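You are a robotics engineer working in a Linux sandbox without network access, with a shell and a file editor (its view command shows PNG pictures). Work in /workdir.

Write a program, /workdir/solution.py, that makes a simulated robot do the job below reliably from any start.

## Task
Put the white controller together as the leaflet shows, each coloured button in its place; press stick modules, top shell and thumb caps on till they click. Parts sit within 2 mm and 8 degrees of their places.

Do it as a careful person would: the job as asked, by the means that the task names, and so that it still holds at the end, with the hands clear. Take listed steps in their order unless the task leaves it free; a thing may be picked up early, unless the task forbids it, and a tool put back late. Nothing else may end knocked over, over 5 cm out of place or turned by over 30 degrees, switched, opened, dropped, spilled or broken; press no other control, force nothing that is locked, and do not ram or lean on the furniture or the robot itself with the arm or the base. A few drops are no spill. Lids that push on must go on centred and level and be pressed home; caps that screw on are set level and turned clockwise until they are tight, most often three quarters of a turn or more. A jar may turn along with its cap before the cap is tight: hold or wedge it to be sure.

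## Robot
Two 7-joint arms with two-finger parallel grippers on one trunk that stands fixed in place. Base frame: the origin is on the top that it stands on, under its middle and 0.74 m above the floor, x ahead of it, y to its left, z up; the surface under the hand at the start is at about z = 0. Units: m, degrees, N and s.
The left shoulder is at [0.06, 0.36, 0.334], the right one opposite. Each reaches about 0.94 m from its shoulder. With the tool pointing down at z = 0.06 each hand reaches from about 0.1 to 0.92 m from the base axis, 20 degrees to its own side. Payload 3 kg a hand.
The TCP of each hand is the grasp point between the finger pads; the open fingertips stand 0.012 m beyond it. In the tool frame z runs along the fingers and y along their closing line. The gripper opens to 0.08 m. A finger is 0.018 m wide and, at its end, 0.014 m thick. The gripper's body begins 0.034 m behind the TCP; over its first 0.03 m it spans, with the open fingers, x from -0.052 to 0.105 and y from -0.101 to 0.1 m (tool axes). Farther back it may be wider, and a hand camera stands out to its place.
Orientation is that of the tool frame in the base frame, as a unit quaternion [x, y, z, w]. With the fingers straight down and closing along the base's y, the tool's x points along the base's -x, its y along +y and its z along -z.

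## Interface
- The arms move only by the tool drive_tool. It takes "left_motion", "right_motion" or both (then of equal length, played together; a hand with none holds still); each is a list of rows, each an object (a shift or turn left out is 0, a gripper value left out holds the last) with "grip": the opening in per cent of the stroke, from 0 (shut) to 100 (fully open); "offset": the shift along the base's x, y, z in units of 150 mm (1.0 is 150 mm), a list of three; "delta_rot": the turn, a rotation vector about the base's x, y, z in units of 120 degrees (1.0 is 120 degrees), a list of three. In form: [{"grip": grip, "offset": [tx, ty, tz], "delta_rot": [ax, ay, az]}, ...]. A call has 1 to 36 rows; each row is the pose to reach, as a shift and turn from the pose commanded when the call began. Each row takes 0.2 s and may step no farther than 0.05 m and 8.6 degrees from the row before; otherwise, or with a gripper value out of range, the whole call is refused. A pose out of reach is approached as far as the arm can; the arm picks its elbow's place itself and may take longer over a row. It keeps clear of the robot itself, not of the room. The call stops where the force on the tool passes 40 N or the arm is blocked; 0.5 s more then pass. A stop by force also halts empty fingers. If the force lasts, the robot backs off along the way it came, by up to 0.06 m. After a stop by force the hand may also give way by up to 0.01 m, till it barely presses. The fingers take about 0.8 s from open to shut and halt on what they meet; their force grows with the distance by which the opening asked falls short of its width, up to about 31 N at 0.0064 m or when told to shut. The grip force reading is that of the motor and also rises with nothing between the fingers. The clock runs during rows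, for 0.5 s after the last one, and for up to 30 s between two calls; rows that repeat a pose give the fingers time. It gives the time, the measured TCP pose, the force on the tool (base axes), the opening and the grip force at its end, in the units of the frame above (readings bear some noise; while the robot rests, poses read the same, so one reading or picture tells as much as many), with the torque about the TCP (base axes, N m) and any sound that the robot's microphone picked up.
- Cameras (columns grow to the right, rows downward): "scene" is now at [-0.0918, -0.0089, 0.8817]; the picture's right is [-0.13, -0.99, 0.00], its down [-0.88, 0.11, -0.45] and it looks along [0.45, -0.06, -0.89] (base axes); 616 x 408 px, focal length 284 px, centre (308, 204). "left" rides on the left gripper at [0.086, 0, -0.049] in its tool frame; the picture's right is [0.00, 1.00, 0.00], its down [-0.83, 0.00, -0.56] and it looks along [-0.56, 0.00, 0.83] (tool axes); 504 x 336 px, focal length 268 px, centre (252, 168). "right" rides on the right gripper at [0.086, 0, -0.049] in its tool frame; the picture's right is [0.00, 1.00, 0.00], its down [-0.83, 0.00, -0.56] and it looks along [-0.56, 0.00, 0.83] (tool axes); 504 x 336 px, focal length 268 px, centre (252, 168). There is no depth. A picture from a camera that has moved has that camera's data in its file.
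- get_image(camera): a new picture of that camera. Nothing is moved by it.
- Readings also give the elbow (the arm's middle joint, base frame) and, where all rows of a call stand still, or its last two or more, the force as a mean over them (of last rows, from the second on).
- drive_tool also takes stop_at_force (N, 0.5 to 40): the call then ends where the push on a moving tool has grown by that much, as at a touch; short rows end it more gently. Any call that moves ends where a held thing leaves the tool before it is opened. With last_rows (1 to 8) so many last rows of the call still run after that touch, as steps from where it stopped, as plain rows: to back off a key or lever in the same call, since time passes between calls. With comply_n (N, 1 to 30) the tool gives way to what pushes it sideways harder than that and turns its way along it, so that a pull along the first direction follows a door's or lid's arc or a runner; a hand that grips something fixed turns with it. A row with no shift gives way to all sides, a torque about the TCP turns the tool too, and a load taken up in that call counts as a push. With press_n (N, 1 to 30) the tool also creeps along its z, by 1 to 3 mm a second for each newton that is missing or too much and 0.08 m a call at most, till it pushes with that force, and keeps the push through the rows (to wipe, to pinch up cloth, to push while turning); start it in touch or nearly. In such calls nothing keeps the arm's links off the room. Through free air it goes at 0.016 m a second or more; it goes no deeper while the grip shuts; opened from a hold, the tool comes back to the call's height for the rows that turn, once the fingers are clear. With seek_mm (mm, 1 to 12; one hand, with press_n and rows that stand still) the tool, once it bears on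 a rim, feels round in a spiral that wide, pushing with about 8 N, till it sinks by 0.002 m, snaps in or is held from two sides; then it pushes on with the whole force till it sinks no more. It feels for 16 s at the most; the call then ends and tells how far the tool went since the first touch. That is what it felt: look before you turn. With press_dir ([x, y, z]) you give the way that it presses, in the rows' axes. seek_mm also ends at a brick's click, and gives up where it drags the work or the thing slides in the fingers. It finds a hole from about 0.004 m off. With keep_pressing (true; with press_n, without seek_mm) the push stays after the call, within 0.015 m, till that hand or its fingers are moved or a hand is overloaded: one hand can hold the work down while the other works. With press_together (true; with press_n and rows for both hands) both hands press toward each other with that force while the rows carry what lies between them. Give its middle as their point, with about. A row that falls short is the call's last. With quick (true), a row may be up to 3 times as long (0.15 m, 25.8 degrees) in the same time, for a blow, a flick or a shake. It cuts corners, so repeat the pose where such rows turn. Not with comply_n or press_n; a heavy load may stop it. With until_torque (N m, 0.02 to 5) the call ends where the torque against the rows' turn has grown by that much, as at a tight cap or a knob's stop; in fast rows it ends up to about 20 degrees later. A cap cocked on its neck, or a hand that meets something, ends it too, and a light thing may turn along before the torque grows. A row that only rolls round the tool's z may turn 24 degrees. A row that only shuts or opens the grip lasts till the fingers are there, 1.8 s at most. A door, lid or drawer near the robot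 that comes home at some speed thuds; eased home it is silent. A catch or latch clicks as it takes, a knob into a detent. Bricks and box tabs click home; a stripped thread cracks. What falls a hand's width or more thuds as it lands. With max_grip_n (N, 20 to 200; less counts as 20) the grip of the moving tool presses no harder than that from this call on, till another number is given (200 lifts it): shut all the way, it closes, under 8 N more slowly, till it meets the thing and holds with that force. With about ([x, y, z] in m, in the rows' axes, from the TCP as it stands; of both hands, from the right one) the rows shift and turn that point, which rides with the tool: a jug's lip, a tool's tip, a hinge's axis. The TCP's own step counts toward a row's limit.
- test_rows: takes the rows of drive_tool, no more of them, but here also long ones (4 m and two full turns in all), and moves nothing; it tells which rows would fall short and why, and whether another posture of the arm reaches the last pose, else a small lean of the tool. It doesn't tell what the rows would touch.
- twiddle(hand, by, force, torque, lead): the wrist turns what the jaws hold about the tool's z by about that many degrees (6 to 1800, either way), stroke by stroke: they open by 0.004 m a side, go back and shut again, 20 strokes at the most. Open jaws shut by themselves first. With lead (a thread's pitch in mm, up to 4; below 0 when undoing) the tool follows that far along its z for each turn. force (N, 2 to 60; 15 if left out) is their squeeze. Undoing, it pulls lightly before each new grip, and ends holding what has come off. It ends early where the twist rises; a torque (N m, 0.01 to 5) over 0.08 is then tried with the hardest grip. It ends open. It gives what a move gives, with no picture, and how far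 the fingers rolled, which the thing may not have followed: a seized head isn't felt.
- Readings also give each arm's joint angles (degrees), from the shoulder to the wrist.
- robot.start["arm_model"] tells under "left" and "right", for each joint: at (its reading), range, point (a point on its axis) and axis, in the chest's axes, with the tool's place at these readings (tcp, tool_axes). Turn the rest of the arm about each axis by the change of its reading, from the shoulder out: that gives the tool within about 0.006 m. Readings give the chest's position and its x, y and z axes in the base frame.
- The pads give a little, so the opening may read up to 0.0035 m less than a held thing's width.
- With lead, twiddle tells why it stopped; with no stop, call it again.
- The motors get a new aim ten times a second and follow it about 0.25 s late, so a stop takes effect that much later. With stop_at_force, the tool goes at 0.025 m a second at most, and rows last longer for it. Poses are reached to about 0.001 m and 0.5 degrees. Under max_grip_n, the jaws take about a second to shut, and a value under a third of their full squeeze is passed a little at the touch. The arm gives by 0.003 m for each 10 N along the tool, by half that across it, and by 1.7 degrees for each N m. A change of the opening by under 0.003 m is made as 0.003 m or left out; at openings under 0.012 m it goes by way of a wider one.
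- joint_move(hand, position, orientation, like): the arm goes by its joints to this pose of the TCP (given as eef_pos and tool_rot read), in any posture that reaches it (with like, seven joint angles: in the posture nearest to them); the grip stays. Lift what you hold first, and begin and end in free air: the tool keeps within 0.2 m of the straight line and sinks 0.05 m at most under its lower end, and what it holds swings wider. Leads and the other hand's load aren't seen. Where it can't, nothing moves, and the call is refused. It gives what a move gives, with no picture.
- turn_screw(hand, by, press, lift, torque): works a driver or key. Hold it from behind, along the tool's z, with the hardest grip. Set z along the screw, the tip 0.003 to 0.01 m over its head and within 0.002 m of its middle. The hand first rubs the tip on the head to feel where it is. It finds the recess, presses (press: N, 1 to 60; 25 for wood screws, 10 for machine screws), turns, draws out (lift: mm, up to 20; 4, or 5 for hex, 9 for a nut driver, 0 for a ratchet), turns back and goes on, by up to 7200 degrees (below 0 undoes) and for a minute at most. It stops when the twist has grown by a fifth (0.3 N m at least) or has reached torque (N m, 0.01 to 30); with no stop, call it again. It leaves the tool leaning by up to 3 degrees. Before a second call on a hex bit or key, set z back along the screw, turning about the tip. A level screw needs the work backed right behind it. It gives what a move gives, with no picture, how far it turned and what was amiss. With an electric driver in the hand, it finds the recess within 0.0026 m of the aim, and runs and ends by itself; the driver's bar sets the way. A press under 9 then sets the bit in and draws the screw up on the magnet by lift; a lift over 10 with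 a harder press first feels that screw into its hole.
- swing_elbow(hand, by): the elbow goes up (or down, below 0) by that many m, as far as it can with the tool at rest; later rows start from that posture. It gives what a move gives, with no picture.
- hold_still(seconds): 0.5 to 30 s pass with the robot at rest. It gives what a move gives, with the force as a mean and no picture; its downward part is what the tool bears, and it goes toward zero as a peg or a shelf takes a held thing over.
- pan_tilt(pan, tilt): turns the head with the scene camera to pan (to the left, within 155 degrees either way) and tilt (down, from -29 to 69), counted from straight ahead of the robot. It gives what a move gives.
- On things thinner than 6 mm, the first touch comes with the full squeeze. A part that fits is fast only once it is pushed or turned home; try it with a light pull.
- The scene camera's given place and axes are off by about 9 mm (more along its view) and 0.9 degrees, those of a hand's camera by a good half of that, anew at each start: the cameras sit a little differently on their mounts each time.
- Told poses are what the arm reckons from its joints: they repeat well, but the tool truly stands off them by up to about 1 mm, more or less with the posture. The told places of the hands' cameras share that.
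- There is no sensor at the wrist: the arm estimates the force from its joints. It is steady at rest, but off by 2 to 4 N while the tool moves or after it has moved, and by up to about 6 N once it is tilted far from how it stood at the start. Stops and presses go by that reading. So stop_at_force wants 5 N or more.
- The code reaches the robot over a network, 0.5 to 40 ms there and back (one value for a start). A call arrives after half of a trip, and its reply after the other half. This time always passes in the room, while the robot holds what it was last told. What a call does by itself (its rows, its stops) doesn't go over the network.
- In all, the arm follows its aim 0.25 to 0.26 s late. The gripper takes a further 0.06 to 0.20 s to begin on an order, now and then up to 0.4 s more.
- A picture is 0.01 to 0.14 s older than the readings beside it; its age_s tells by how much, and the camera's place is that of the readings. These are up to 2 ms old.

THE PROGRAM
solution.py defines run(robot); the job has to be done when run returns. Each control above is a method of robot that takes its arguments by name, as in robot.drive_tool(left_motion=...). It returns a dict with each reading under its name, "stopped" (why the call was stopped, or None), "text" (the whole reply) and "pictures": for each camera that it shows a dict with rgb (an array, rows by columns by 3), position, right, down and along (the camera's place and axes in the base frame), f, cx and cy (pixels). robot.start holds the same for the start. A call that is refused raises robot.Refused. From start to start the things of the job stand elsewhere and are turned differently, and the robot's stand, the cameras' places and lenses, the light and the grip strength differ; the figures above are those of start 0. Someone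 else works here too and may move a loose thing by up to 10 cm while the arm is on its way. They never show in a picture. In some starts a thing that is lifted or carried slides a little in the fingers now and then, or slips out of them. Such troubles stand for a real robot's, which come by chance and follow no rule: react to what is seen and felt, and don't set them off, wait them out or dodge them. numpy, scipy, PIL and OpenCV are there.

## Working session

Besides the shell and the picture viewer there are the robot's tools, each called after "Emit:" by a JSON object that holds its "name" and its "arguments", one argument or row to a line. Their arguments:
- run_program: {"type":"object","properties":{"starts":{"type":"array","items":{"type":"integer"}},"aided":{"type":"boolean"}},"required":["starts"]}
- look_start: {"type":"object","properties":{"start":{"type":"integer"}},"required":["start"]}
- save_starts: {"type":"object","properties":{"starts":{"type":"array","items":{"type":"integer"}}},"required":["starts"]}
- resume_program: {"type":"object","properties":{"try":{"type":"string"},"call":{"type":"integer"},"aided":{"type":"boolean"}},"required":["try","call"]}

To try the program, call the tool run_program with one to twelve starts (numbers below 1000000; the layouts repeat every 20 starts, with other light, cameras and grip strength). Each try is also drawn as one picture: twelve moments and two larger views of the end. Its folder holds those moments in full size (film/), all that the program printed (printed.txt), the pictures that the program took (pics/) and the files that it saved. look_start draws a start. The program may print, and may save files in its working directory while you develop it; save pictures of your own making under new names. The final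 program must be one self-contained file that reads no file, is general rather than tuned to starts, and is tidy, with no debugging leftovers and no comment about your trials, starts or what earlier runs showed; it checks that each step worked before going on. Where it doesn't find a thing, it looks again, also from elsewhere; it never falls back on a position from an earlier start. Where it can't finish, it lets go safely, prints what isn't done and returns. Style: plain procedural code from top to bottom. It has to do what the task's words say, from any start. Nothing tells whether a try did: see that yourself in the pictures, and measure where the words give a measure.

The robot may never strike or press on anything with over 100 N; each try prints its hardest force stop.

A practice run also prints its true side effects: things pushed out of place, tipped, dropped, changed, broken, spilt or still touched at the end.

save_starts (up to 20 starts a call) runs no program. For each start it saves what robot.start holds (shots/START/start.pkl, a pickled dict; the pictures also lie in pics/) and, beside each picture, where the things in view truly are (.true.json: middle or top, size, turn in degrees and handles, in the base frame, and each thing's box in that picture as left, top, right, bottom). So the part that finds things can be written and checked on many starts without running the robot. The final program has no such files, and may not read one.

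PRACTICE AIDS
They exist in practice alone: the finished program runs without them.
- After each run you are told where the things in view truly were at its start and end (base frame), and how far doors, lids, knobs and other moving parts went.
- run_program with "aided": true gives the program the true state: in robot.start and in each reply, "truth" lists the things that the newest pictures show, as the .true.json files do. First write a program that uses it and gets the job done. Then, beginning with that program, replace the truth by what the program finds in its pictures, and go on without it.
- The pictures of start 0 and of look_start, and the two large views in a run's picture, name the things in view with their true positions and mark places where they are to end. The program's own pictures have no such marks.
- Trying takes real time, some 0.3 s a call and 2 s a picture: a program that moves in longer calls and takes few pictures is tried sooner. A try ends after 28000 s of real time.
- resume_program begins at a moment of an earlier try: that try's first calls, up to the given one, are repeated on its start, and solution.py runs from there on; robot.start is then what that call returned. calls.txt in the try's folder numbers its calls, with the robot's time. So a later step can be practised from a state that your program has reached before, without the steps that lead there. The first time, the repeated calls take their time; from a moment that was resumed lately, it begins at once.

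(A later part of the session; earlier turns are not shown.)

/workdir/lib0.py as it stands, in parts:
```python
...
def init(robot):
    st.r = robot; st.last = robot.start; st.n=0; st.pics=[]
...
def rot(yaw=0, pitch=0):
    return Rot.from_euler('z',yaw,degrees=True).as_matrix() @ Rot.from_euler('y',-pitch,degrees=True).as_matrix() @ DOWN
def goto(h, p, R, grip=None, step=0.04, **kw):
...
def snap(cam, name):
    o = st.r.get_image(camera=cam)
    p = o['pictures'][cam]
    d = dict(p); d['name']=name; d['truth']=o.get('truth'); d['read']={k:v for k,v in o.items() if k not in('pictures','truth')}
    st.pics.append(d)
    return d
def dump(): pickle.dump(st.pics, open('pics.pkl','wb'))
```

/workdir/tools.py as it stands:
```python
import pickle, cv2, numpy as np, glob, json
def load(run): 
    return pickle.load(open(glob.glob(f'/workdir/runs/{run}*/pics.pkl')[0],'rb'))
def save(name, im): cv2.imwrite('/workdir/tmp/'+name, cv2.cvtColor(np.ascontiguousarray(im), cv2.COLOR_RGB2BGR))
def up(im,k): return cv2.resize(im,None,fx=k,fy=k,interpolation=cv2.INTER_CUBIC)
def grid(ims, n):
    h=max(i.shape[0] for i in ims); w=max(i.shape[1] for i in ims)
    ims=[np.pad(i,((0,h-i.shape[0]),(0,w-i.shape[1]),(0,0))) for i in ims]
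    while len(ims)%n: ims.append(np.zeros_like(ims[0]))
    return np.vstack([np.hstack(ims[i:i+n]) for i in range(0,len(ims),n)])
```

Emit:
{"name": "run_program", "arguments": {
  "starts": [10,11,12,13,14,15,16,17,18,19],
  "aided": true
}}

```text
start 10: the program ran to its end; ended at 23 s after 27 calls; force stops 0; side effects: none; picture: runs/005_start10/film.png
truly, at the start (base frame, m): rumble motor middle [0.47, -0.041, 0.019], turned 1.0 degrees; rumble motor middle [0.498, 0.015, 0.01], turned 88.0 degrees; controller battery middle [0.409, -0.15, 0.011], turned -118.0 degrees; controller board middle [0.262, 0.212, 0.011], turned 78.0 degrees; button pad middle [0.449, -0.279, 0.003], turned -110.0 degrees; teal button middle [0.472, -0.128, 0.016], turned -125.0 degrees; direction pad middle [0.375, -0.324, 0.009], turned 89.0 degrees; stick module middle [0.313, -0.1, 0.018], turned -90.0 degrees; stick module middle [0.314, -0.138, 0.015], turned -113.0 degrees; top shell middle [0.397, 0.21, 0.016], turned -90.0 degrees; thumb cap middle [0.257, -0.1, 0.014], turned -90.0 degrees; thumb cap middle [0.258, -0.159, 0.014], turned 56.0 degrees; controller leaflet middle [0.621, 0.038, 0.133], turned -91.0 degrees; seal tester power switch middle [0.855, -0.155, 0.198], turned to -12.0 degrees (shut -12.0, open 12.0); work tray middle [0.345, 0.03, 0.008], turned -90.0 degrees; lower shell middle [0.316, 0.03, 0.017], turned -90.0 degrees
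truly, at the end (base frame, m): rumble motor middle [0.47, -0.041, 0.019], turned 1.0 degrees; rumble motor middle [0.498, 0.015, 0.01], turned 88.0 degrees; controller battery middle [0.409, -0.15, 0.011], turned -118.0 degrees; controller board middle [0.262, 0.212, 0.011], turned 78.0 degrees; button pad middle [0.449, -0.279, 0.003], turned -110.0 degrees; teal button middle [0.472, -0.128, 0.016], turned -125.0 degrees; direction pad middle [0.375, -0.324, 0.009], turned 89.0 degrees; stick module middle [0.313, -0.1, 0.018], turned -90.0 degrees; stick module middle [0.314, -0.138, 0.015], turned -113.0 degrees; top shell middle [0.397, 0.21, 0.016], turned -90.0 degrees; thumb cap middle [0.257, -0.1, 0.014], turned -90.0 degrees; thumb cap middle [0.258, -0.159, 0.014], turned 56.0 degrees; controller leaflet middle [0.621, 0.038, 0.133], turned -91.0 degrees; work tray middle [0.345, 0.03, 0.008], turned -90.0 degrees; lower shell middle [0.316, 0.03, 0.017], turned -90.0 degrees
truly, parts that move: seal tester power switch turns from -12 (shut) to 12 (open) degrees: -12 at the start, -12 to -12 on the way, -12 at the end

start 11: the program ran to its end; ended at 23 s after 27 calls; force stops 0; side effects: none; picture: runs/005_start11/film.png
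truly, at the start (base frame, m): rumble motor middle [0.436, -0.177, 0.012], turned -115.0 degrees; rumble motor middle [0.436, -0.098, 0.012], turned -29.0 degrees; controller battery middle [0.395, -0.043, 0.011], turned 16.0 degrees; controller board middle [0.225, 0.2, 0.011], turned 59.0 degrees; button pad middle [0.158, -0.276, 0.003], turned -96.0 degrees; direction pad middle [0.384, -0.312, 0.009], turned 110.0 degrees; top shell middle [0.381, 0.205, 0.016], turned -84.0 degrees; controller leaflet middle [0.569, 0.035, 0.133], turned -89.0 degrees; work tray middle [0.295, 0.03, 0.008], turned -90.0 degrees; seal tester lid middle [0.9, -0.291, 0.282], turned to -0.0 degrees (shut 0.0, open 100.0); seal tester middle [0.9, -0.296, 0.197], turned -180.0 degrees; phone middle [0.9, 0.0, 0.145], turned 87.0 degrees; lower shell middle [0.266, 0.03, 0.017], turned -90.0 degrees
truly, at the end (base frame, m): rumble motor middle [0.436, -0.177, 0.012], turned -115.0 degrees; controller battery middle [0.395, -0.043, 0.011], turned 16.0 degrees; controller board middle [0.225, 0.2, 0.011], turned 59.0 degrees; button pad middle [0.158, -0.276, 0.003], turned -96.0 degrees; direction pad middle [0.384, -0.312, 0.009], turned 110.0 degrees; top shell middle [0.381, 0.205, 0.016], turned -84.0 degrees; controller leaflet middle [0.569, 0.035, 0.133], turned -89.0 degrees; work tray middle [0.295, 0.03, 0.008], turned -90.0 degrees; lower shell middle [0.266, 0.03, 0.017], turned -90.0 degrees
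truly, parts that move: seal tester lid turns from 0 (shut) to 100 (open) degrees: -0 at the start, -0 to -0 on the way, -0 at the end

start 12: the program ran to its end; ended at 24 s after 27 calls; force stops 0; side effects: none; picture: runs/005_start12/film.png
truly, at the start (base frame, m): rumble motor middle [0.47, -0.113, 0.019], turned 141.0 degrees; controller battery middle [0.373, -0.162, 0.011], turned -90.0 degrees; controller board middle [0.273, 0.16, 0.011], turned -90.0 degrees; button pad middle [0.28, -0.364, 0.003], turned -76.0 degrees; orange button middle [0.489, -0.026, 0.009], turned 91.0 degrees; direction pad middle [0.399, -0.324, 0.009], turned 150.0 degrees; top shell middle [0.38, 0.173, 0.016], turned 82.0 degrees; controller leaflet middle [0.61, -0.02, 0.133], turned -90.0 degrees; work tray middle [0.345, -0.02, 0.008], turned -90.0 degrees; lower shell middle [0.316, -0.02, 0.017], turned -90.0 degrees; phone middle [0.95, -0.05, 0.145], turned 87.0 degrees; seal tester lid middle [0.95, -0.341, 0.282], turned to -0.0 degrees (shut 0.0, open 100.0)
truly, at the end (base frame, m): rumble motor middle [0.433, -0.205, 0.019], turned -90.0 degrees; controller battery middle [0.373, -0.162, 0.011], turned -90.0 degrees; controller board middle [0.273, 0.16, 0.011], turned -90.0 degrees; button pad middle [0.28, -0.364, 0.003], turned -76.0 degrees; direction pad middle [0.399, -0.324, 0.009], turned 150.0 degrees; top shell middle [0.379, 0.143, 0.016], turned 82.0 degrees; controller leaflet middle [0.61, -0.02, 0.133], turned -90.0 degrees; work tray middle [0.345, -0.02, 0.008], turned -90.0 degrees; lower shell middle [0.316, -0.02, 0.017], turned -90.0 degrees
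truly, parts that move: seal tester lid turns from 0 (shut) to 100 (open) degrees: -0 at the start, -0 to -0 on the way, -0 at the end

start 13: the program ran to its end; ended at 26 s after 27 calls; force stops 0; side effects: none; picture: runs/005_start13/film.png
truly, at the start (base frame, m): rumble motor middle [0.503, -0.123, 0.01], turned -93.0 degrees; rumble motor middle [0.439, -0.095, 0.019], turned -27.0 degrees; controller battery middle [0.373, -0.112, 0.011], turned -90.0 degrees; controller board middle [0.255, 0.217, 0.011], turned -171.0 degrees; button pad middle [0.471, -0.231, 0.01], turned -79.0 degrees; direction pad middle [0.343, -0.211, 0.016], turned 86.0 degrees; stick module middle [0.289, -0.093, 0.015], turned 122.0 degrees; top shell middle [0.398, 0.21, 0.016], turned -90.0 degrees; controller leaflet middle [0.621, 0.034, 0.133], turned -90.0 degrees; seal tester lid middle [0.95, -0.291, 0.282], turned to -0.0 degrees (shut 0.0, open 100.0); seal tester middle [0.95, -0.296, 0.197], turned -180.0 degrees; phone middle [0.95, 0.0, 0.145], turned 87.0 degrees
truly, at the end (base frame, m): rumble motor middle [0.503, -0.123, 0.01], turned -93.0 degrees; rumble motor middle [0.439, -0.095, 0.019], turned -27.0 degrees; controller battery middle [0.373, -0.112, 0.011], turned -90.0 degrees; controller board middle [0.255, 0.217, 0.011], turned -171.0 degrees; button pad middle [0.471, -0.231, 0.01], turned -79.0 degrees; direction pad middle [0.343, -0.211, 0.016], turned 86.0 degrees; top shell middle [0.398, 0.21, 0.016], turned -90.0 degrees; controller leaflet middle [0.621, 0.034, 0.133], turned -90.0 degrees; work tray middle [0.345, 0.03, 0.008], turned -90.0 degrees; lower shell middle [0.316, 0.03, 0.017], turned -90.0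 degrees
truly, parts that move: seal tester lid turns from 0 (shut) to 100 (open) degrees: -0 at the start, -0 to -0 on the way, -0 at the end

start 14: the program ran to its end; ended at 23 s after 27 calls; force stops 0; side effects: none; picture: runs/005_start14/film.png
truly, at the start (base frame, m): rumble motor middle [0.404, 0.04, 0.019], turned 18.0 degrees; rumble motor middle [0.464, -0.149, 0.019], turned -116.0 degrees; controller battery middle [0.402, -0.041, 0.011], turned -107.0 degrees; controller board middle [0.273, 0.21, 0.011], turned -90.0 degrees; button pad middle [0.373, -0.195, 0.01], turned -90.0 degrees; orange button middle [0.486, -0.046, 0.009], turned -50.0 degrees; direction pad middle [0.396, -0.294, 0.009], turned 32.0 degrees; top shell middle [0.397, 0.21, 0.016], turned -90.0 degrees; controller leaflet middle [0.608, 0.003, 0.133], turned -90.0 degrees; seal tester power switch middle [0.855, -0.155, 0.198], turned to -12.0 degrees (shut -12.0, open 12.0); work tray middle [0.345, 0.03, 0.008], turned -90.0 degrees; lower shell middle [0.316, 0.03, 0.017], turned -90.0 degrees; seal tester lid middle [0.95, -0.291, 0.282], turned to -0.0 degrees (shut 0.0, open 100.0)
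truly, at the end (base frame, m): rumble motor middle [0.404, 0.04, 0.019], turned 18.0 degrees; rumble motor middle [0.464, -0.149, 0.019], turned -116.0 degrees; controller battery middle [0.402, -0.041, 0.011], turned -107.0 degrees; controller board middle [0.273, 0.21, 0.011], turned -90.0 degrees; button pad middle [0.373, -0.195, 0.01], turned -90.0 degrees; direction pad middle [0.396, -0.294, 0.009], turned 32.0 degrees; top shell middle [0.397, 0.21, 0.016], turned -90.0 degrees; controller leaflet middle [0.608, 0.003, 0.133], turned -90.0 degrees; work tray middle [0.345, 0.03, 0.008], turned -90.0 degrees; lower shell middle [0.316, 0.03, 0.017], turned -90.0 degrees
truly, parts that move: seal tester power switch turns from -12 (shut) to 12 (open) degrees: -12 at the start, -12 to -12 on the way, -12 at the end; seal tester lid turns from 0 (shut) to 100 (open) degrees: -0 at the start, -0 to -0 on the way, -0 at the end

start 15: the program ran to its end; ended at 25 s after 27 calls; force stops 0; side effects: none; picture: runs/005_start15/film.png
truly, at the start (base frame, m): rumble motor middle [0.395, 0.025, 0.019], turned 106.0 degrees; rumble motor middle [0.441, -0.096, 0.019], turned 33.0 degrees; controller battery middle [0.423, 0.082, 0.011], turned -136.0 degrees; controller board middle [0.296, 0.232, 0.011], turned -81.0 degrees; button pad middle [0.236, -0.208, 0.01], turned 77.0 degrees; orange button middle [0.484, 0.015, 0.005], turned -92.0 degrees; teal button middle [0.421, -0.028, 0.016], turned 162.0 degrees; direction pad middle [0.437, -0.3, 0.009], turned 66.0 degrees; stick module middle [0.328, -0.087, 0.015], turned 63.0 degrees; stick module middle [0.313, -0.15, 0.018], turned -90.0 degrees; top shell middle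 [0.397, 0.21, 0.016], turned -90.0 degrees; controller leaflet middle [0.614, 0.026, 0.133], turned -90.0 degrees; work tray middle [0.345, 0.03, 0.008], turned -90.0 degrees; lower shell middle [0.316, 0.03, 0.017], turned -90.0 degrees
truly, at the end (base frame, m): rumble motor middle [0.395, 0.025, 0.019], turned 106.0 degrees; rumble motor middle [0.441, -0.096, 0.019], turned 33.0 degrees; controller battery middle [0.423, 0.082, 0.011], turned -136.0 degrees; controller board middle [0.296, 0.232, 0.011], turned -81.0 degrees; button pad middle [0.236, -0.208, 0.01], turned 77.0 degrees; yellow button middle [0.373, -0.144, 0.016], turned 2.0 degrees; purple button middle [0.405, -0.058, 0.016], turned 180.0 degrees; teal button middle [0.421, -0.028, 0.016], turned 162.0 degrees; direction pad middle [0.437, -0.3, 0.009], turned 66.0 degrees; stick module middle [0.328, -0.087, 0.015], turned 63.0 degrees; stick module middle [0.313, -0.15, 0.018], turned -90.0 degrees; top shell middle [0.397, 0.21, 0.016], turned -90.0 degrees; thumb cap middle [0.257, -0.1, 0.014], turned -90.0 degrees; controller leaflet middle [0.614, 0.026, 0.133], turned -90.0 degrees; work tray middle [0.345, 0.03, 0.008], turned -90.0 degrees; lower shell middle [0.316, 0.03, 0.017], turned -90.0 degrees

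start 16: the program ran to its end; ended at 26 s after 27 calls; force stops 0; side effects: none; picture: runs/005_start16/film.png
truly, at the start (base frame, m): rumble motor middle [0.491, 0.096, 0.01], turned -89.0 degrees; rumble motor middle [0.394, 0.078, 0.019], turned -74.0 degrees; controller battery middle [0.444, -0.039, 0.011], turned 64.0 degrees; controller board middle [0.273, 0.21, 0.011], turned -90.0 degrees; button pad middle [0.477, -0.196, 0.01], turned -1.0 degrees; orange button middle [0.46, 0.045, 0.016], turned 22.0 degrees; direction pad middle [0.442, -0.309, 0.009], turned 57.0 degrees; top shell middle [0.398, 0.21, 0.016], turned -90.0 degrees; seal tester power switch middle [0.855, -0.156, 0.198], turned to -12.0 degrees (shut -12.0, open 12.0); controller leaflet middle [0.618, 0.06, 0.133], turned -88.0 degrees; work tray middle [0.345, 0.03, 0.008], turned -90.0 degrees; lower shell middle [0.316, 0.03, 0.017], turned -90.0 degrees; seal tester middle [0.95, -0.296, 0.197], turned -180.0 degrees
truly, at the end (base frame, m): rumble motor middle [0.491, 0.096, 0.01], turned -89.0 degrees; rumble motor middle [0.394, 0.078, 0.019], turned -74.0 degrees; controller battery middle [0.444, -0.039, 0.011], turned 64.0 degrees; controller board middle [0.273, 0.21, 0.011], turned -90.0 degrees; button pad middle [0.477, -0.196, 0.01], turned -1.0 degrees; orange button middle [0.46, 0.045, 0.016], turned 22.0 degrees; teal button middle [0.448, -0.129, 0.016], turned -3.0 degrees; direction pad middle [0.442, -0.309, 0.009], turned 57.0 degrees; top shell middle [0.398, 0.21, 0.016], turned -90.0 degrees; work tray middle [0.345, 0.03, 0.008], turned -90.0 degrees; lower shell middle [0.316, 0.03, 0.017], turned -90.0 degrees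; controller leaflet middle [0.618, 0.06, 0.133], turned -88.0 degrees
truly, parts that move: seal tester power switch turns from -12 (shut) to 12 (open) degrees: -12 at the start, -12 to -12 on the way, -12 at the end

start 17: the program ran to its end; ended at 25 s after 27 calls; force stops 0; side effects: none; picture: runs/005_start17/film.png
truly, at the start (base frame, m): rumble motor middle [0.401, 0.096, 0.019], turned 156.0 degrees; rumble motor middle [0.471, -0.123, 0.019], turned 59.0 degrees; controller battery middle [0.406, -0.128, 0.011], turned 171.0 degrees; controller board middle [0.259, 0.192, 0.011], turned 23.0 degrees; button pad middle [0.348, -0.282, 0.003], turned 71.0 degrees; yellow button middle [0.429, -0.044, 0.016], turned 79.0 degrees; purple button middle [0.484, -0.045, 0.005], turned -89.0 degrees; orange button middle [0.443, 0.03, 0.016], turned -5.0 degrees; teal button middle [0.465, -0.018, 0.016], turned 174.0 degrees; direction pad middle [0.448, -0.219, 0.016], turned -13.0 degrees; top shell middle [0.398, 0.21, 0.016], turned -90.0 degrees; controller leaflet middle [0.604, 0.023, 0.133], turned -88.0 degrees; work tray middle [0.345, 0.03, 0.008], turned -90.0 degrees; lower shell middle [0.316, 0.03, 0.017], turned -90.0 degrees
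truly, at the end (base frame, m): rumble motor middle [0.401, 0.096, 0.019], turned 156.0 degrees; rumble motor middle [0.471, -0.123, 0.019], turned 59.0 degrees; controller battery middle [0.406, -0.128, 0.011], turned 171.0 degrees; controller board middle [0.259, 0.192, 0.011], turned 23.0 degrees; button pad middle [0.348, -0.282, 0.003], turned 71.0 degrees; purple button middle [0.484, -0.045, 0.005], turned -89.0 degrees; orange button middle [0.443, 0.03, 0.016], turned -5.0 degrees; teal button middle [0.465, -0.018, 0.016], turned 174.0 degrees; direction pad middle [0.448, -0.219, 0.016], turned -13.0 degrees; top shell middle [0.398, 0.21, 0.016], turned -90.0 degrees; controller leaflet middle [0.604, 0.023, 0.133], turned -88.0 degrees; work tray middle [0.345, 0.03, 0.008], turned -90.0 degrees; lower shell middle [0.316, 0.03, 0.017], turned -90.0 degrees

start 18: the program ran to its end; ended at 22 s after 27 calls; force stops 0; side effects: none; picture: runs/005_start18/film.png
truly, at the start (base frame, m): rumble motor middle [0.412, -0.118, 0.019], turned 39.0 degrees; controller battery middle [0.334, -0.114, 0.011], turned 164.0 degrees; controller board middle [0.233, 0.214, 0.011], turned 109.0 degrees; button pad middle [0.397, -0.23, 0.01], turned -100.0 degrees; direction pad middle [0.276, -0.244, 0.015], turned 52.0 degrees; top shell middle [0.347, 0.21, 0.016], turned -90.0 degrees; seal tester power switch middle [0.805, -0.155, 0.198], turned to -12.0 degrees (shut -12.0, open 12.0); controller leaflet middle [0.56, 0.03, 0.133], turned -90.0 degrees; seal tester lid middle [0.9, -0.291, 0.282], turned to -0.0 degrees (shut 0.0, open 100.0); seal tester middle [0.9, -0.296, 0.197], turned -180.0 degrees; phone middle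 [0.9, 0.0, 0.145], turned 87.0 degrees
truly, at the end (base frame, m): rumble motor middle [0.412, -0.118, 0.019], turned 39.0 degrees; controller battery middle [0.334, -0.114, 0.011], turned 164.0 degrees; controller board middle [0.233, 0.214, 0.011], turned 109.0 degrees; button pad middle [0.397, -0.23, 0.01], turned -100.0 degrees; direction pad middle [0.276, -0.244, 0.015], turned 52.0 degrees; top shell middle [0.347, 0.21, 0.016], turned -90.0 degrees; controller leaflet middle [0.56, 0.03, 0.133], turned -90.0 degrees; work tray middle [0.295, 0.03, 0.008], turned -90.0 degrees; lower shell middle [0.266, 0.03, 0.017], turned -90.0 degrees
truly, parts that move: seal tester power switch turns from -12 (shut) to 12 (open) degrees: -12 at the start, -12 to -12 on the way, -12 at the end; seal tester lid turns from 0 (shut) to 100 (open) degrees: -0 at the start, -0 to -0 on the way, -0 at the end

start 19: the program ran to its end; ended at 22 s after 27 calls; force stops 0; side effects: none; picture: runs/005_start19/film.png
truly, at the start (base frame, m): controller battery middle [0.407, 0.097, 0.011], turned 164.0 degrees; controller board middle [0.209, 0.186, 0.011], turned -87.0 degrees; button pad middle [0.283, -0.28, 0.003], turned -17.0 degrees; direction pad middle [0.18, -0.196, 0.016], turned -102.0 degrees; top shell middle [0.348, 0.21, 0.016], turned -90.0 degrees; seal tester power switch middle [0.805, -0.156, 0.198], turned to -12.0 degrees (shut -12.0, open 12.0); seal tester test button middle [0.85, -0.157, 0.198], slid to -0.0 (shut 0.0, open 0.003); seal tester lid middle [0.9, -0.291, 0.282], turned to -0.0 degrees (shut 0.0, open 100.0); controller leaflet middle [0.567, 0.013, 0.133], turned -90.0 degrees; seal tester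 middle [0.9, -0.296, 0.197], turned -180.0 degrees; phone middle [0.9, 0.0, 0.145], turned 87.0 degrees
truly, at the end (base frame, m): rumble motor middle [0.413, -0.129, 0.019], turned 99.0 degrees; controller battery middle [0.407, 0.097, 0.011], turned 164.0 degrees; controller board middle [0.209, 0.186, 0.011], turned -87.0 degrees; button pad middle [0.283, -0.28, 0.003], turned -17.0 degrees; direction pad middle [0.18, -0.196, 0.016], turned -102.0 degrees; top shell middle [0.348, 0.21, 0.016], turned -90.0 degrees; controller leaflet middle [0.567, 0.013, 0.133], turned -90.0 degrees; work tray middle [0.295, 0.03, 0.008], turned -90.0 degrees; lower shell middle [0.266, 0.03, 0.017], turned -90.0 degrees
truly, parts that move: seal tester power switch turns from -12 (shut) to 12 (open) degrees: -12 at the start, -12 to -12 on the way, -12 at the end; seal tester test button slides from 0 (shut) to 3 (open) mm: -0 at the start, -0 to -0 on the way, -0 at the end; seal tester lid turns from 0 (shut) to 100 (open) degrees: -0 at the start, -0 to -0 on the way, -0 at the end
```

```bash
cd /workdir; ls runs; cat >> tools.py <<'EOF'
def survey(s):
    return pickle.load(open(glob.glob(f'/workdir/runs/00[45]_start{s}/pics.pkl')[0],'rb'))
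def truth(P):
    T=[]
    for p in P:
        for t in p['truth'] or []:
            if 'size' in t and t['centre'][0]<0.8 and not any(u['name']==t['name'] and np.linalg.norm(np.subtract(u['centre'],t['centre']))<0.004 for u in T): T.append(t)
    return T
EOF
python3 -c "
from tools import *
save('a.png',grid([survey(s)[2]['rgb'][::-1,::-1][60:] for s in range(20)],4))
for s in range(20):
    T=truth(survey(s))
    print(s,len(T),[(t['name'],t['centre'],t['tilt']) for t in T if t['tilt']])
"
```

```text
002_start1
003_start0
004_start0
004_start1
004_start2
004_start3
004_start4
004_start5
004_start6
004_start7
004_start8
004_start9
005_start10
005_start11
005_start12
005_start13
005_start14
005_start15
005_start16
005_start17
005_start18
005_start19
0 18 [('button pad', [0.482, -0.224, 0.009], 16), ('stick module', [0.3, -0.138, 0.015], 90), ('stick module', [0.323, -0.181, 0.015], 90)]
1 18 [('stick module', [0.309, -0.183, 0.015], 90)]
2 18 [('button pad', [0.487, -0.226, 0.007], 15)]
3 18 [('button pad', [0.281, -0.248, 0.008], 16), ('stick module', [0.325, -0.088, 0.015], 90)]
4 18 [('rumble motor', [0.499, -0.018, 0.01], 90), ('direction pad', [0.485, -0.192, 0.013], 25), ('stick module', [0.319, -0.076, 0.015], 90)]
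5 18 [('stick module', [0.288, -0.137, 0.015], 90)]
6 18 [('rumble motor', [0.504, -0.017, 0.01], 90), ('stick module', [0.324, -0.078, 0.015], 90), ('stick module', [0.294, -0.164, 0.015], 90)]
7 18 [('direction pad', [0.308, -0.251, 0.013], 30)]
8 18 [('stick module', [0.305, -0.087, 0.015], 90)]
9 18 []
10 18 [('rumble motor', [0.498, 0.015, 0.01], 90), ('stick module', [0.314, -0.138, 0.015], 90)]
11 18 [('stick module', [0.252, -0.085, 0.015], 90), ('stick module', [0.258, -0.136, 0.015], 90)]
12 19 [('stick module', [0.298, -0.174, 0.015], 90), ('stick module', [0.297, -0.213, 0.015], 90)]
13 18 [('rumble motor', [0.503, -0.123, 0.01], 90), ('stick module', [0.289, -0.093, 0.015], 90), ('stick module', [0.302, -0.151, 0.015], 90)]
14 18 []
15 18 [('orange button', [0.484, 0.015, 0.005], 90), ('stick module', [0.328, -0.087, 0.015], 90)]
16 18 [('rumble motor', [0.491, 0.096, 0.01], 90), ('button pad', [0.477, -0.196, 0.01], 19)]
17 18 [('purple button', [0.484, -0.045, 0.005], 90), ('stick module', [0.294, -0.137, 0.015], 90)]
18 18 [('direction pad', [0.276, -0.244, 0.015], 28), ('orange button', [0.442, 0.193, 0.005], 90), ('stick module', [0.243, -0.092, 0.015], 90)]
19 18 [('teal button', [0.434, 0.236, 0.005], 90), ('stick module', [0.264, -0.08, 0.015], 90), ('stick module', [0.242, -0.144, 0.015], 90)]
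```

View /workdir/tmp/a.png

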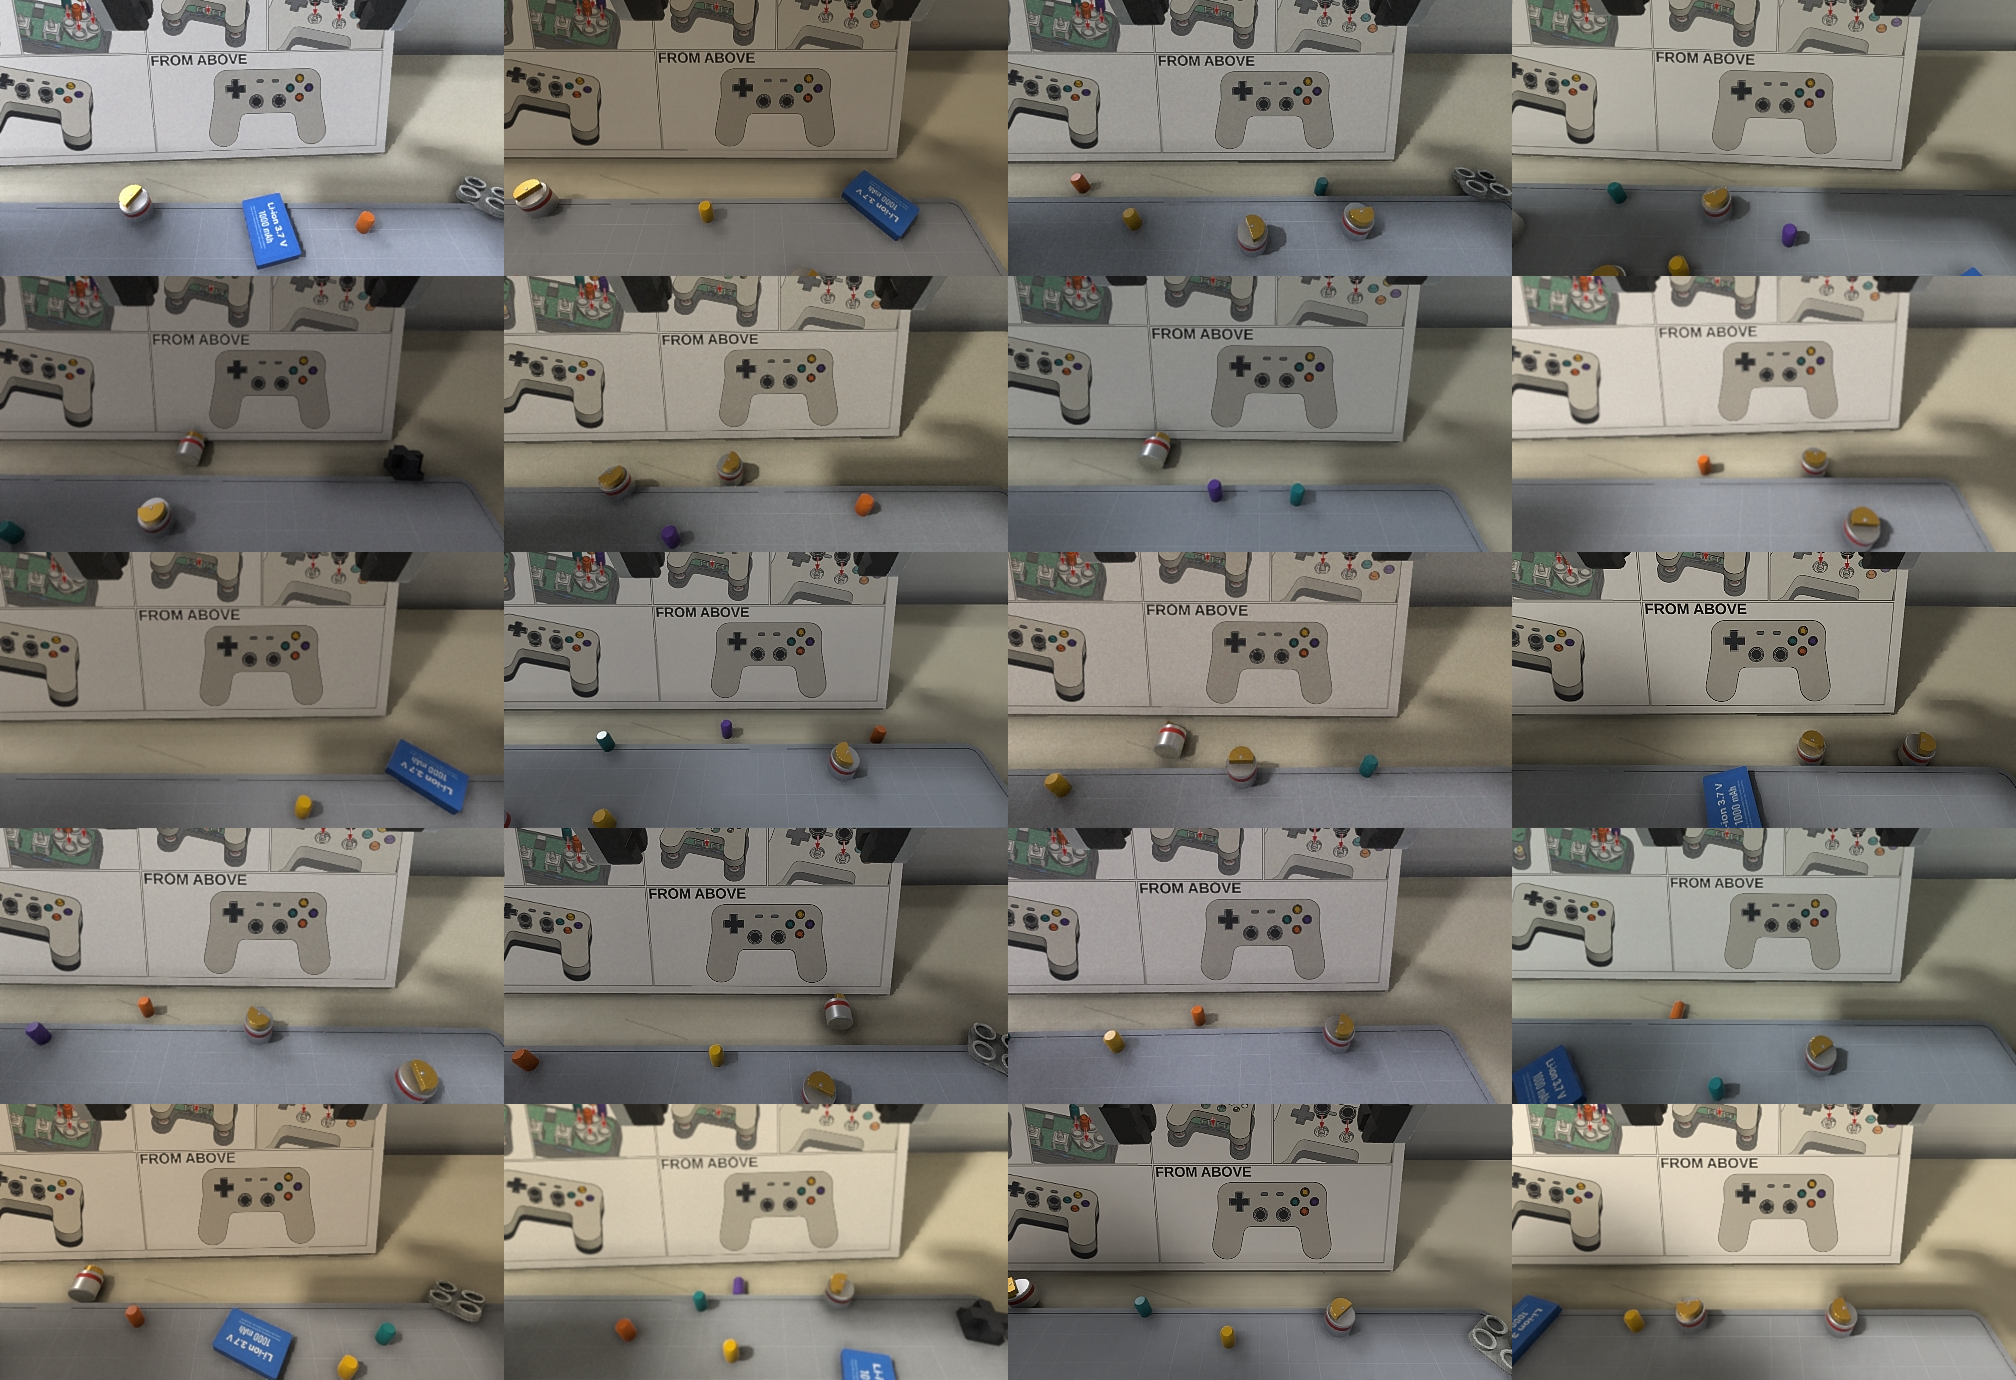

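```bash
cd /workdir; cat >> lib0.py <<'EOF'
CP=np.array([0.086,0,-0.049]); CA=np.array([-0.5621,0,0.827])
def view(h, target, yaw, pitch, dist, name, grip=None):
    R=rot(yaw,pitch); p=np.array(target)-R@(CP+CA*dist)
    if p[2]<0.05 and pitch>-40: print('low',name,p); 
    goto(h,p,R,grip=grip); return snap(h,name)
EOF
cat lib0.py > solution.py; cat >> solution.py <<'EOF'
def run(robot):
    init(robot)
    goto('left',[0.35,0.40,0.35],rot())
    goto('right',[0.36,-0.10,0.30],rot())
    view('left',[0.34,-0.10,0.36],-90,56,0.33,'grip')
    view('left',[0.36,-0.10,0.32],-90,56,0.24,'grip')
    goto('right',[0.36,-0.10,0.30],rot(90),grip=25); snap('left','grip')
    view('left',[0.36,-0.10,0.31],-90,56,0.13,'grip')
    goto('right',[0.36,-0.10,0.30],rot(90),grip=0); snap('left','grip'); snap('right','self')
    goto('right',[0.36,-0.10,0.30],rot(60),grip=100); snap('left','grip')
    goto('right',[0.36,-0.10,0.30],rot(20),grip=100); snap('left','grip')
    goto('right',[0.36,-0.10,0.30],rot(0),grip=0); snap('left','grip')
    goto('right',[0.36,-0.10,0.30],rot(0),grip=100)
    goto('left',[0.35,0.45,0.35],rot())
    c=[0.316,0.03,0.02]
    for yaw,pitch,d in ((0,-34,0.2),(0,0,0.2),(60,-20,0.2),(120,-20,0.2),(180,-20,0.2),(180,0,0.14),(90,0,0.14),(0,0,0.14),(0,-34,0.13),(-60,-20,0.2),(-90,0,0.15)):
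        view('right',c,yaw,pitch,d,'shell')
    for y in (-0.015,0.075):
        for x in (0.29,0.34):
            view('right',[x,y,0.02],0,-34,0.105,'shell')
    dump()
EOF
```

```text
(no output)
```

Emit:
{"name": "run_program", "arguments": {
  "starts": [0]
}}

```text
start 0: the program ran to its end; ended at 53 s after 51 calls; force stops 4, the hardest at 50 N; side effects: gc yellow is still touched; picture: runs/006_start0/film.png
truly, at the start (base frame, m): rumble motor middle [0.468, 0.047, 0.019], turned 63.0 degrees; rumble motor middle [0.399, -0.095, 0.019], turned -167.0 degrees; controller battery middle [0.454, -0.05, 0.011], turned -166.0 degrees; controller board middle [0.272, 0.227, 0.011], turned 129.0 degrees; button pad middle [0.482, -0.224, 0.009], turned -94.0 degrees; direction pad middle [0.196, -0.236, 0.009], turned -86.0 degrees; stick module middle [0.3, -0.138, 0.015], turned -66.0 degrees; top shell middle [0.398, 0.21, 0.016], turned -90.0 degrees; controller leaflet middle [0.614, 0.052, 0.133], turned -87.0 degrees; seal tester power switch middle [0.855, -0.156, 0.198], turned to -12.0 degrees (shut -12.0, open 12.0); seal tester test button middle [0.9, -0.157, 0.198], slid to -0.0 (shut 0.0, open 0.003); work tray middle [0.345, 0.03, 0.008], turned -90.0 degrees; lower shell middle [0.316, 0.03, 0.017], turned -90.0 degrees; phone middle [0.95, 0.0, 0.145], turned 87.0 degrees; seal tester middle [0.95, -0.296, 0.197], turned -180.0 degrees
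truly, at the end (base frame, m): controller battery middle [0.444, -0.024, 0.011], turned -165.0 degrees; controller board middle [0.259, 0.252, 0.01], turned 130.0 degrees; purple button middle [0.377, 0.059, 0.015], turned 158.0 degrees; teal button middle [0.392, 0.094, 0.015], turned -31.0 degrees; direction pad middle [0.196, -0.236, 0.009], turned -86.0 degrees; stick module middle [0.292, -0.114, 0.015], turned -52.0 degrees; top shell middle [0.387, 0.235, 0.016], turned -90.0 degrees; thumb cap middle [0.299, 0.16, 0.014], turned 81.0 degrees; work tray middle [0.334, 0.056, 0.007], turned -90.0 degrees; lower shell middle [0.305, 0.055, 0.016], turned -88.0 degrees; controller leaflet middle [0.614, 0.052, 0.133], turned -87.0 degrees
truly, parts that move: seal tester power switch turns from -12 (shut) to 12 (open) degrees: -12 at the start, -12 to -12 on the way, -12 at the end; seal tester test button slides from 0 (shut) to 3 (open) mm: -0 at the start, -0 to -0 on the way, -0 at the end
low shell [ 0.33352408 -0.015       0.03627989]
low shell [ 0.38352408 -0.015       0.03627989]
low shell [0.33352408 0.075      0.03627989]
low shell [0.38352408 0.075      0.03627989]
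```

```bash
cd /workdir; python3 -c "
from tools import *
P=load('006')
save('a.png',grid([up(p['rgb'][::-1,::-1],1.3) for p in P[:9]],3))
"
```

```text
(no output)
```

View /workdir/tmp/a.png

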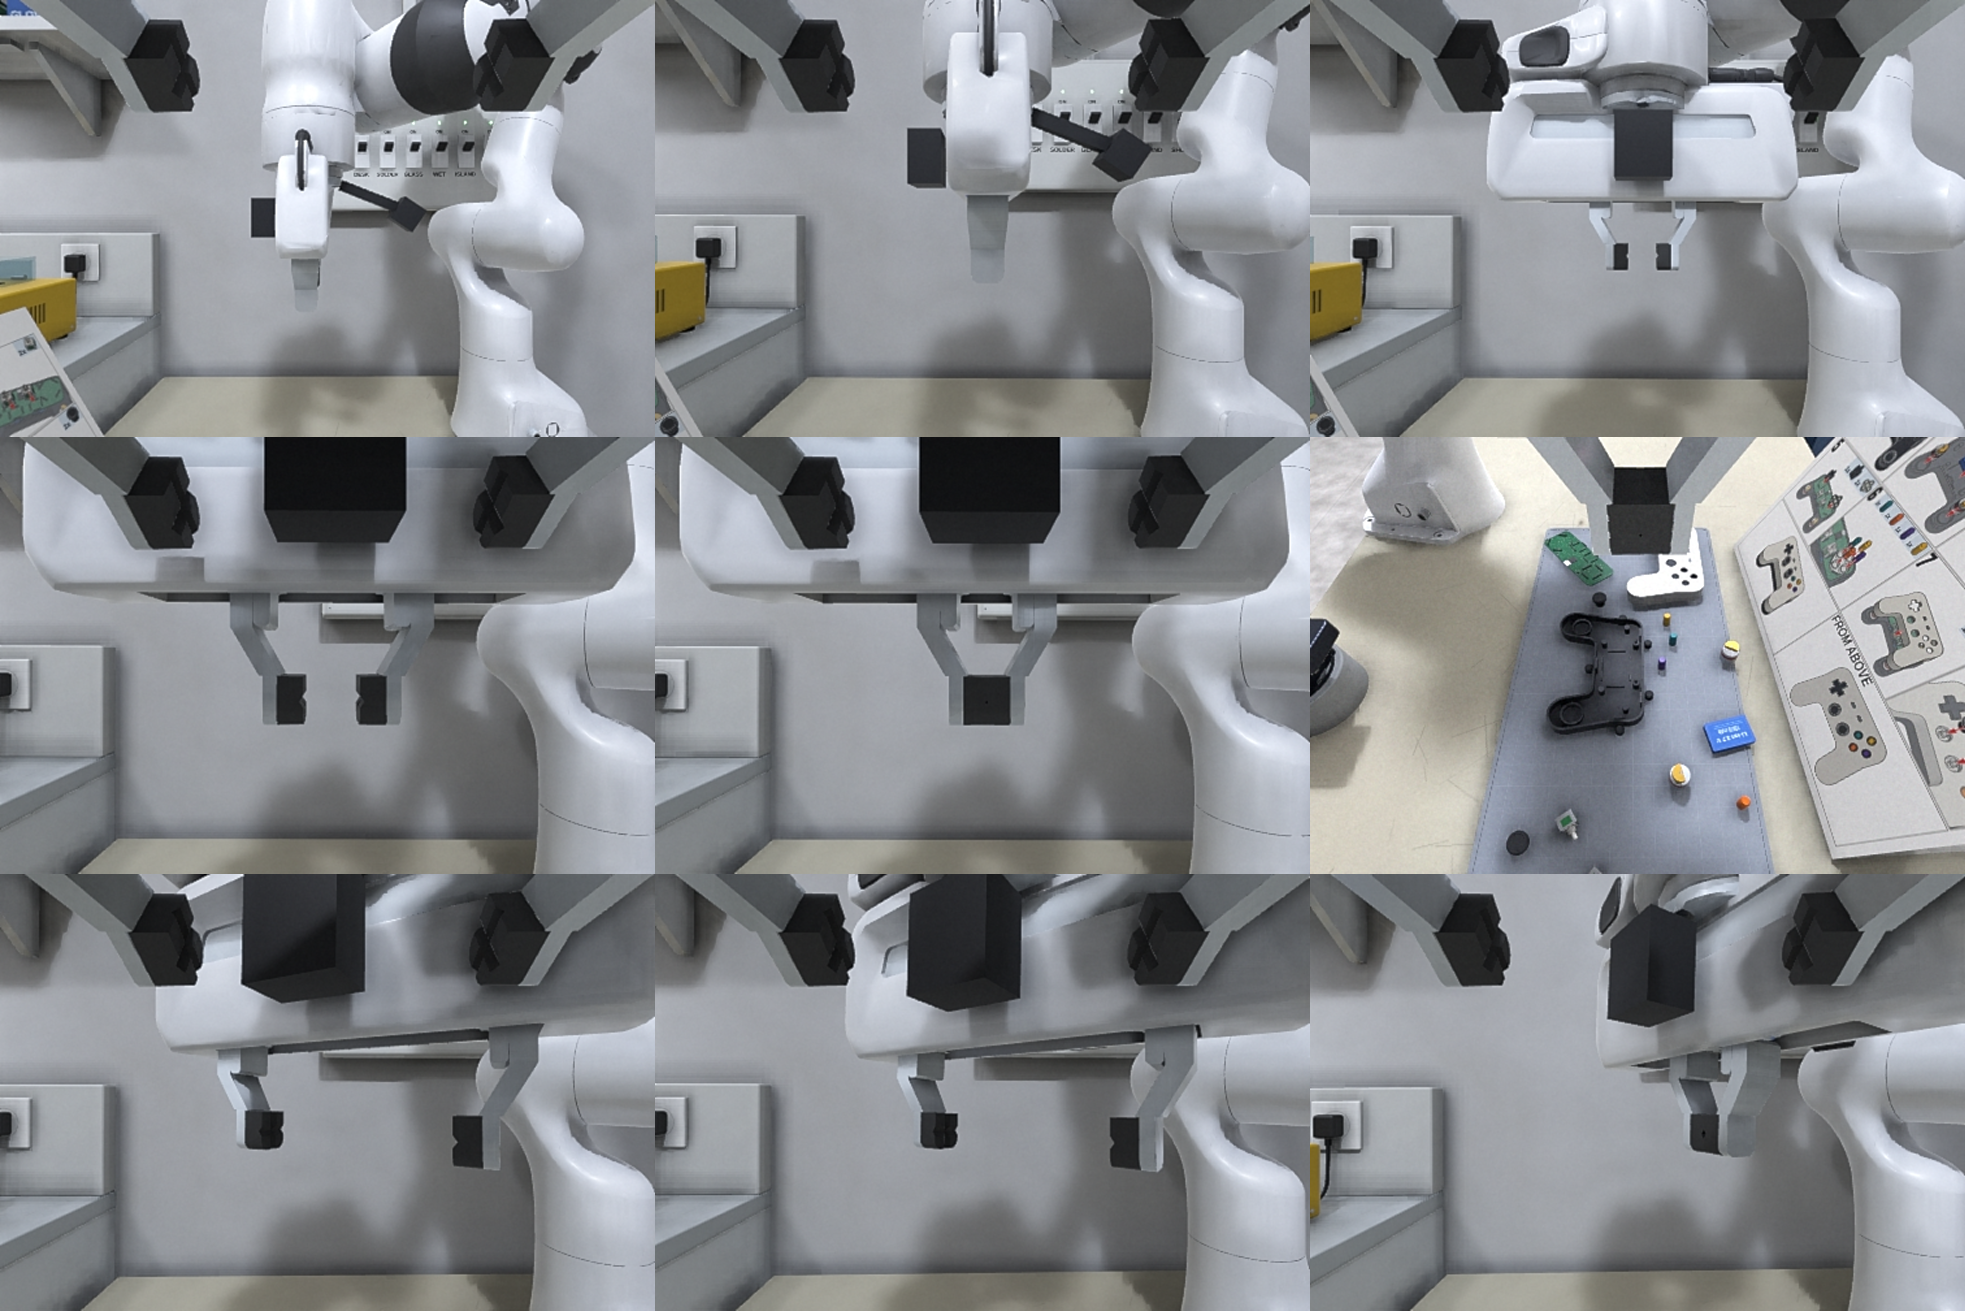

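```bash
cd /workdir; python3 -c "
from tools import *
P=load('006')
g=lambda im:(255*(im/255.)**0.55).astype(np.uint8)
save('a.png',grid([up(g(P[i]['rgb'])[::-1,::-1],2) for i in (17,16,15,14)],2))
for i,p in enumerate(P): print(i,p['name'],p['position'],p['right'],p['down'],p['along'],p['age_s'])
print(P[0]['read'])
"
```

```text
0 grip [0.3402 0.2306 0.3603] [ 1.     -0.0011  0.0021] [-0.0021  0.002   1.    ] [-0.0011 -1.      0.002 ] 0.082
1 grip [0.3597 0.139  0.3202] [ 1.      0.0046 -0.0036] [0.0035 0.0057 1.    ] [ 0.0046 -1.      0.0057] 0.081
2 grip [0.36   0.139  0.3199] [ 1.      0.0062 -0.0026] [0.0025 0.0059 1.    ] [ 0.0062 -1.      0.0059] 0.077
3 grip [0.3603 0.0298 0.3104] [ 1.     -0.0042 -0.003 ] [0.003  0.0063 1.    ] [-0.0042 -1.      0.0063] 0.076
4 grip [0.3602 0.03   0.3103] [ 1.     -0.0029 -0.003 ] [0.003  0.0077 1.    ] [-0.0028 -1.      0.0078] 0.098
5 self [ 0.3598 -0.1838  0.3477] [-1.e+00 -8.e-04  1.e-03] [-1.000e-04  8.264e-01  5.630e-01] [-0.0012  0.563  -0.8264] 0.08
6 grip [0.3686 0.038  0.3102] [ 9.998e-01 -1.970e-02 -2.000e-04] [4.0e-04 9.3e-03 1.0e+00] [-0.0197 -0.9998  0.0093] 0.07
7 grip [0.3741 0.043  0.3105] [ 0.9997 -0.0244 -0.0013] [0.0015 0.008  1.    ] [-0.0244 -0.9997  0.0082] 0.102
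8 grip [0.389  0.0543 0.3111] [ 0.9999 -0.0152  0.0078] [-0.0076  0.0098  0.9999] [-0.0153 -0.9998  0.0097] 0.074
9 shell [0.3143 0.0323 0.2182] [-0.0058  1.     -0.004 ] [1.     0.0058 0.0043] [ 0.0043 -0.004  -1.    ] 0.075
10 shell [0.2029 0.031  0.1849] [-0.0038  1.      0.0057] [ 0.8271 -0.      0.5621] [ 0.5621  0.0069 -0.827 ] 0.097
11 shell [ 0.2913 -0.011   0.2126] [-8.659e-01  5.003e-01 -6.000e-04] [0.4852 0.84   0.2428] [ 0.1219  0.21   -0.97  ] 0.095
12 shell [ 0.3397 -0.0103  0.2126] [-0.8651 -0.5016 -0.0014] [-0.4862  0.8378  0.2483] [-0.1234  0.2155 -0.9687] 0.092
13 shell [0.3652 0.0313 0.213 ] [-0.0021 -1.      0.0022] [-0.9689  0.0026  0.2474] [-0.2474 -0.0016 -0.9689] 0.09
14 shell [0.3941 0.0315 0.1342] [ 2.0e-04 -1.0e+00 -5.3e-03] [-0.8263 -0.003   0.5632] [-0.5632  0.0043 -0.8263] 0.072
15 shell [ 0.3138 -0.047   0.1345] [-1.0e+00  6.6e-03  5.0e-04] [0.0057 0.827  0.5621] [ 0.0033  0.5621 -0.8271] 0.092
16 shell [0.2372 0.0314 0.1353] [-0.004   1.      0.0015] [0.829  0.0025 0.5594] [ 0.5594  0.0034 -0.829 ] 0.089
17 shell [0.3138 0.0318 0.1482] [-0.0013  1.     -0.0013] [1.     0.0013 0.0099] [ 0.0099 -0.0013 -1.    ] 0.087
18 shell [0.2909 0.0742 0.2127] [0.8696 0.4936 0.0046] [ 0.478  -0.8444  0.2421] [ 0.1234 -0.2084 -0.9703] 0.085
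19 shell [0.3158 0.1156 0.143 ] [ 1.      0.0052 -0.0077] [ 0.0086 -0.8266  0.5628] [-0.0035 -0.5628 -0.8266] 0.09
20 shell [ 0.2887 -0.0134  0.124 ] [5.0e-04 1.0e+00 3.1e-03] [ 1.0e+00 -5.0e-04  7.1e-03] [ 0.0071  0.0031 -1.    ] 0.086
21 shell [ 0.3395 -0.0133  0.1241] [9.0e-04 1.0e+00 3.9e-03] [ 1.e+00 -9.e-04 -7.e-04] [-7.0e-04  3.9e-03 -1.0e+00] 0.085
22 shell [0.3081 0.0465 0.1236] [ 0.0161  0.9998 -0.0129] [ 0.9998 -0.0159  0.0125] [ 0.0123 -0.0131 -0.9998] 0.071
23 shell [0.3395 0.0772 0.1249] [6.e-04 1.e+00 9.e-04] [ 1.e+00 -7.e-04  9.e-04] [ 9.e-04  9.e-04 -1.e+00] 0.079
{'stopped': None, 'text': 'taken', 'taken': ''}
```

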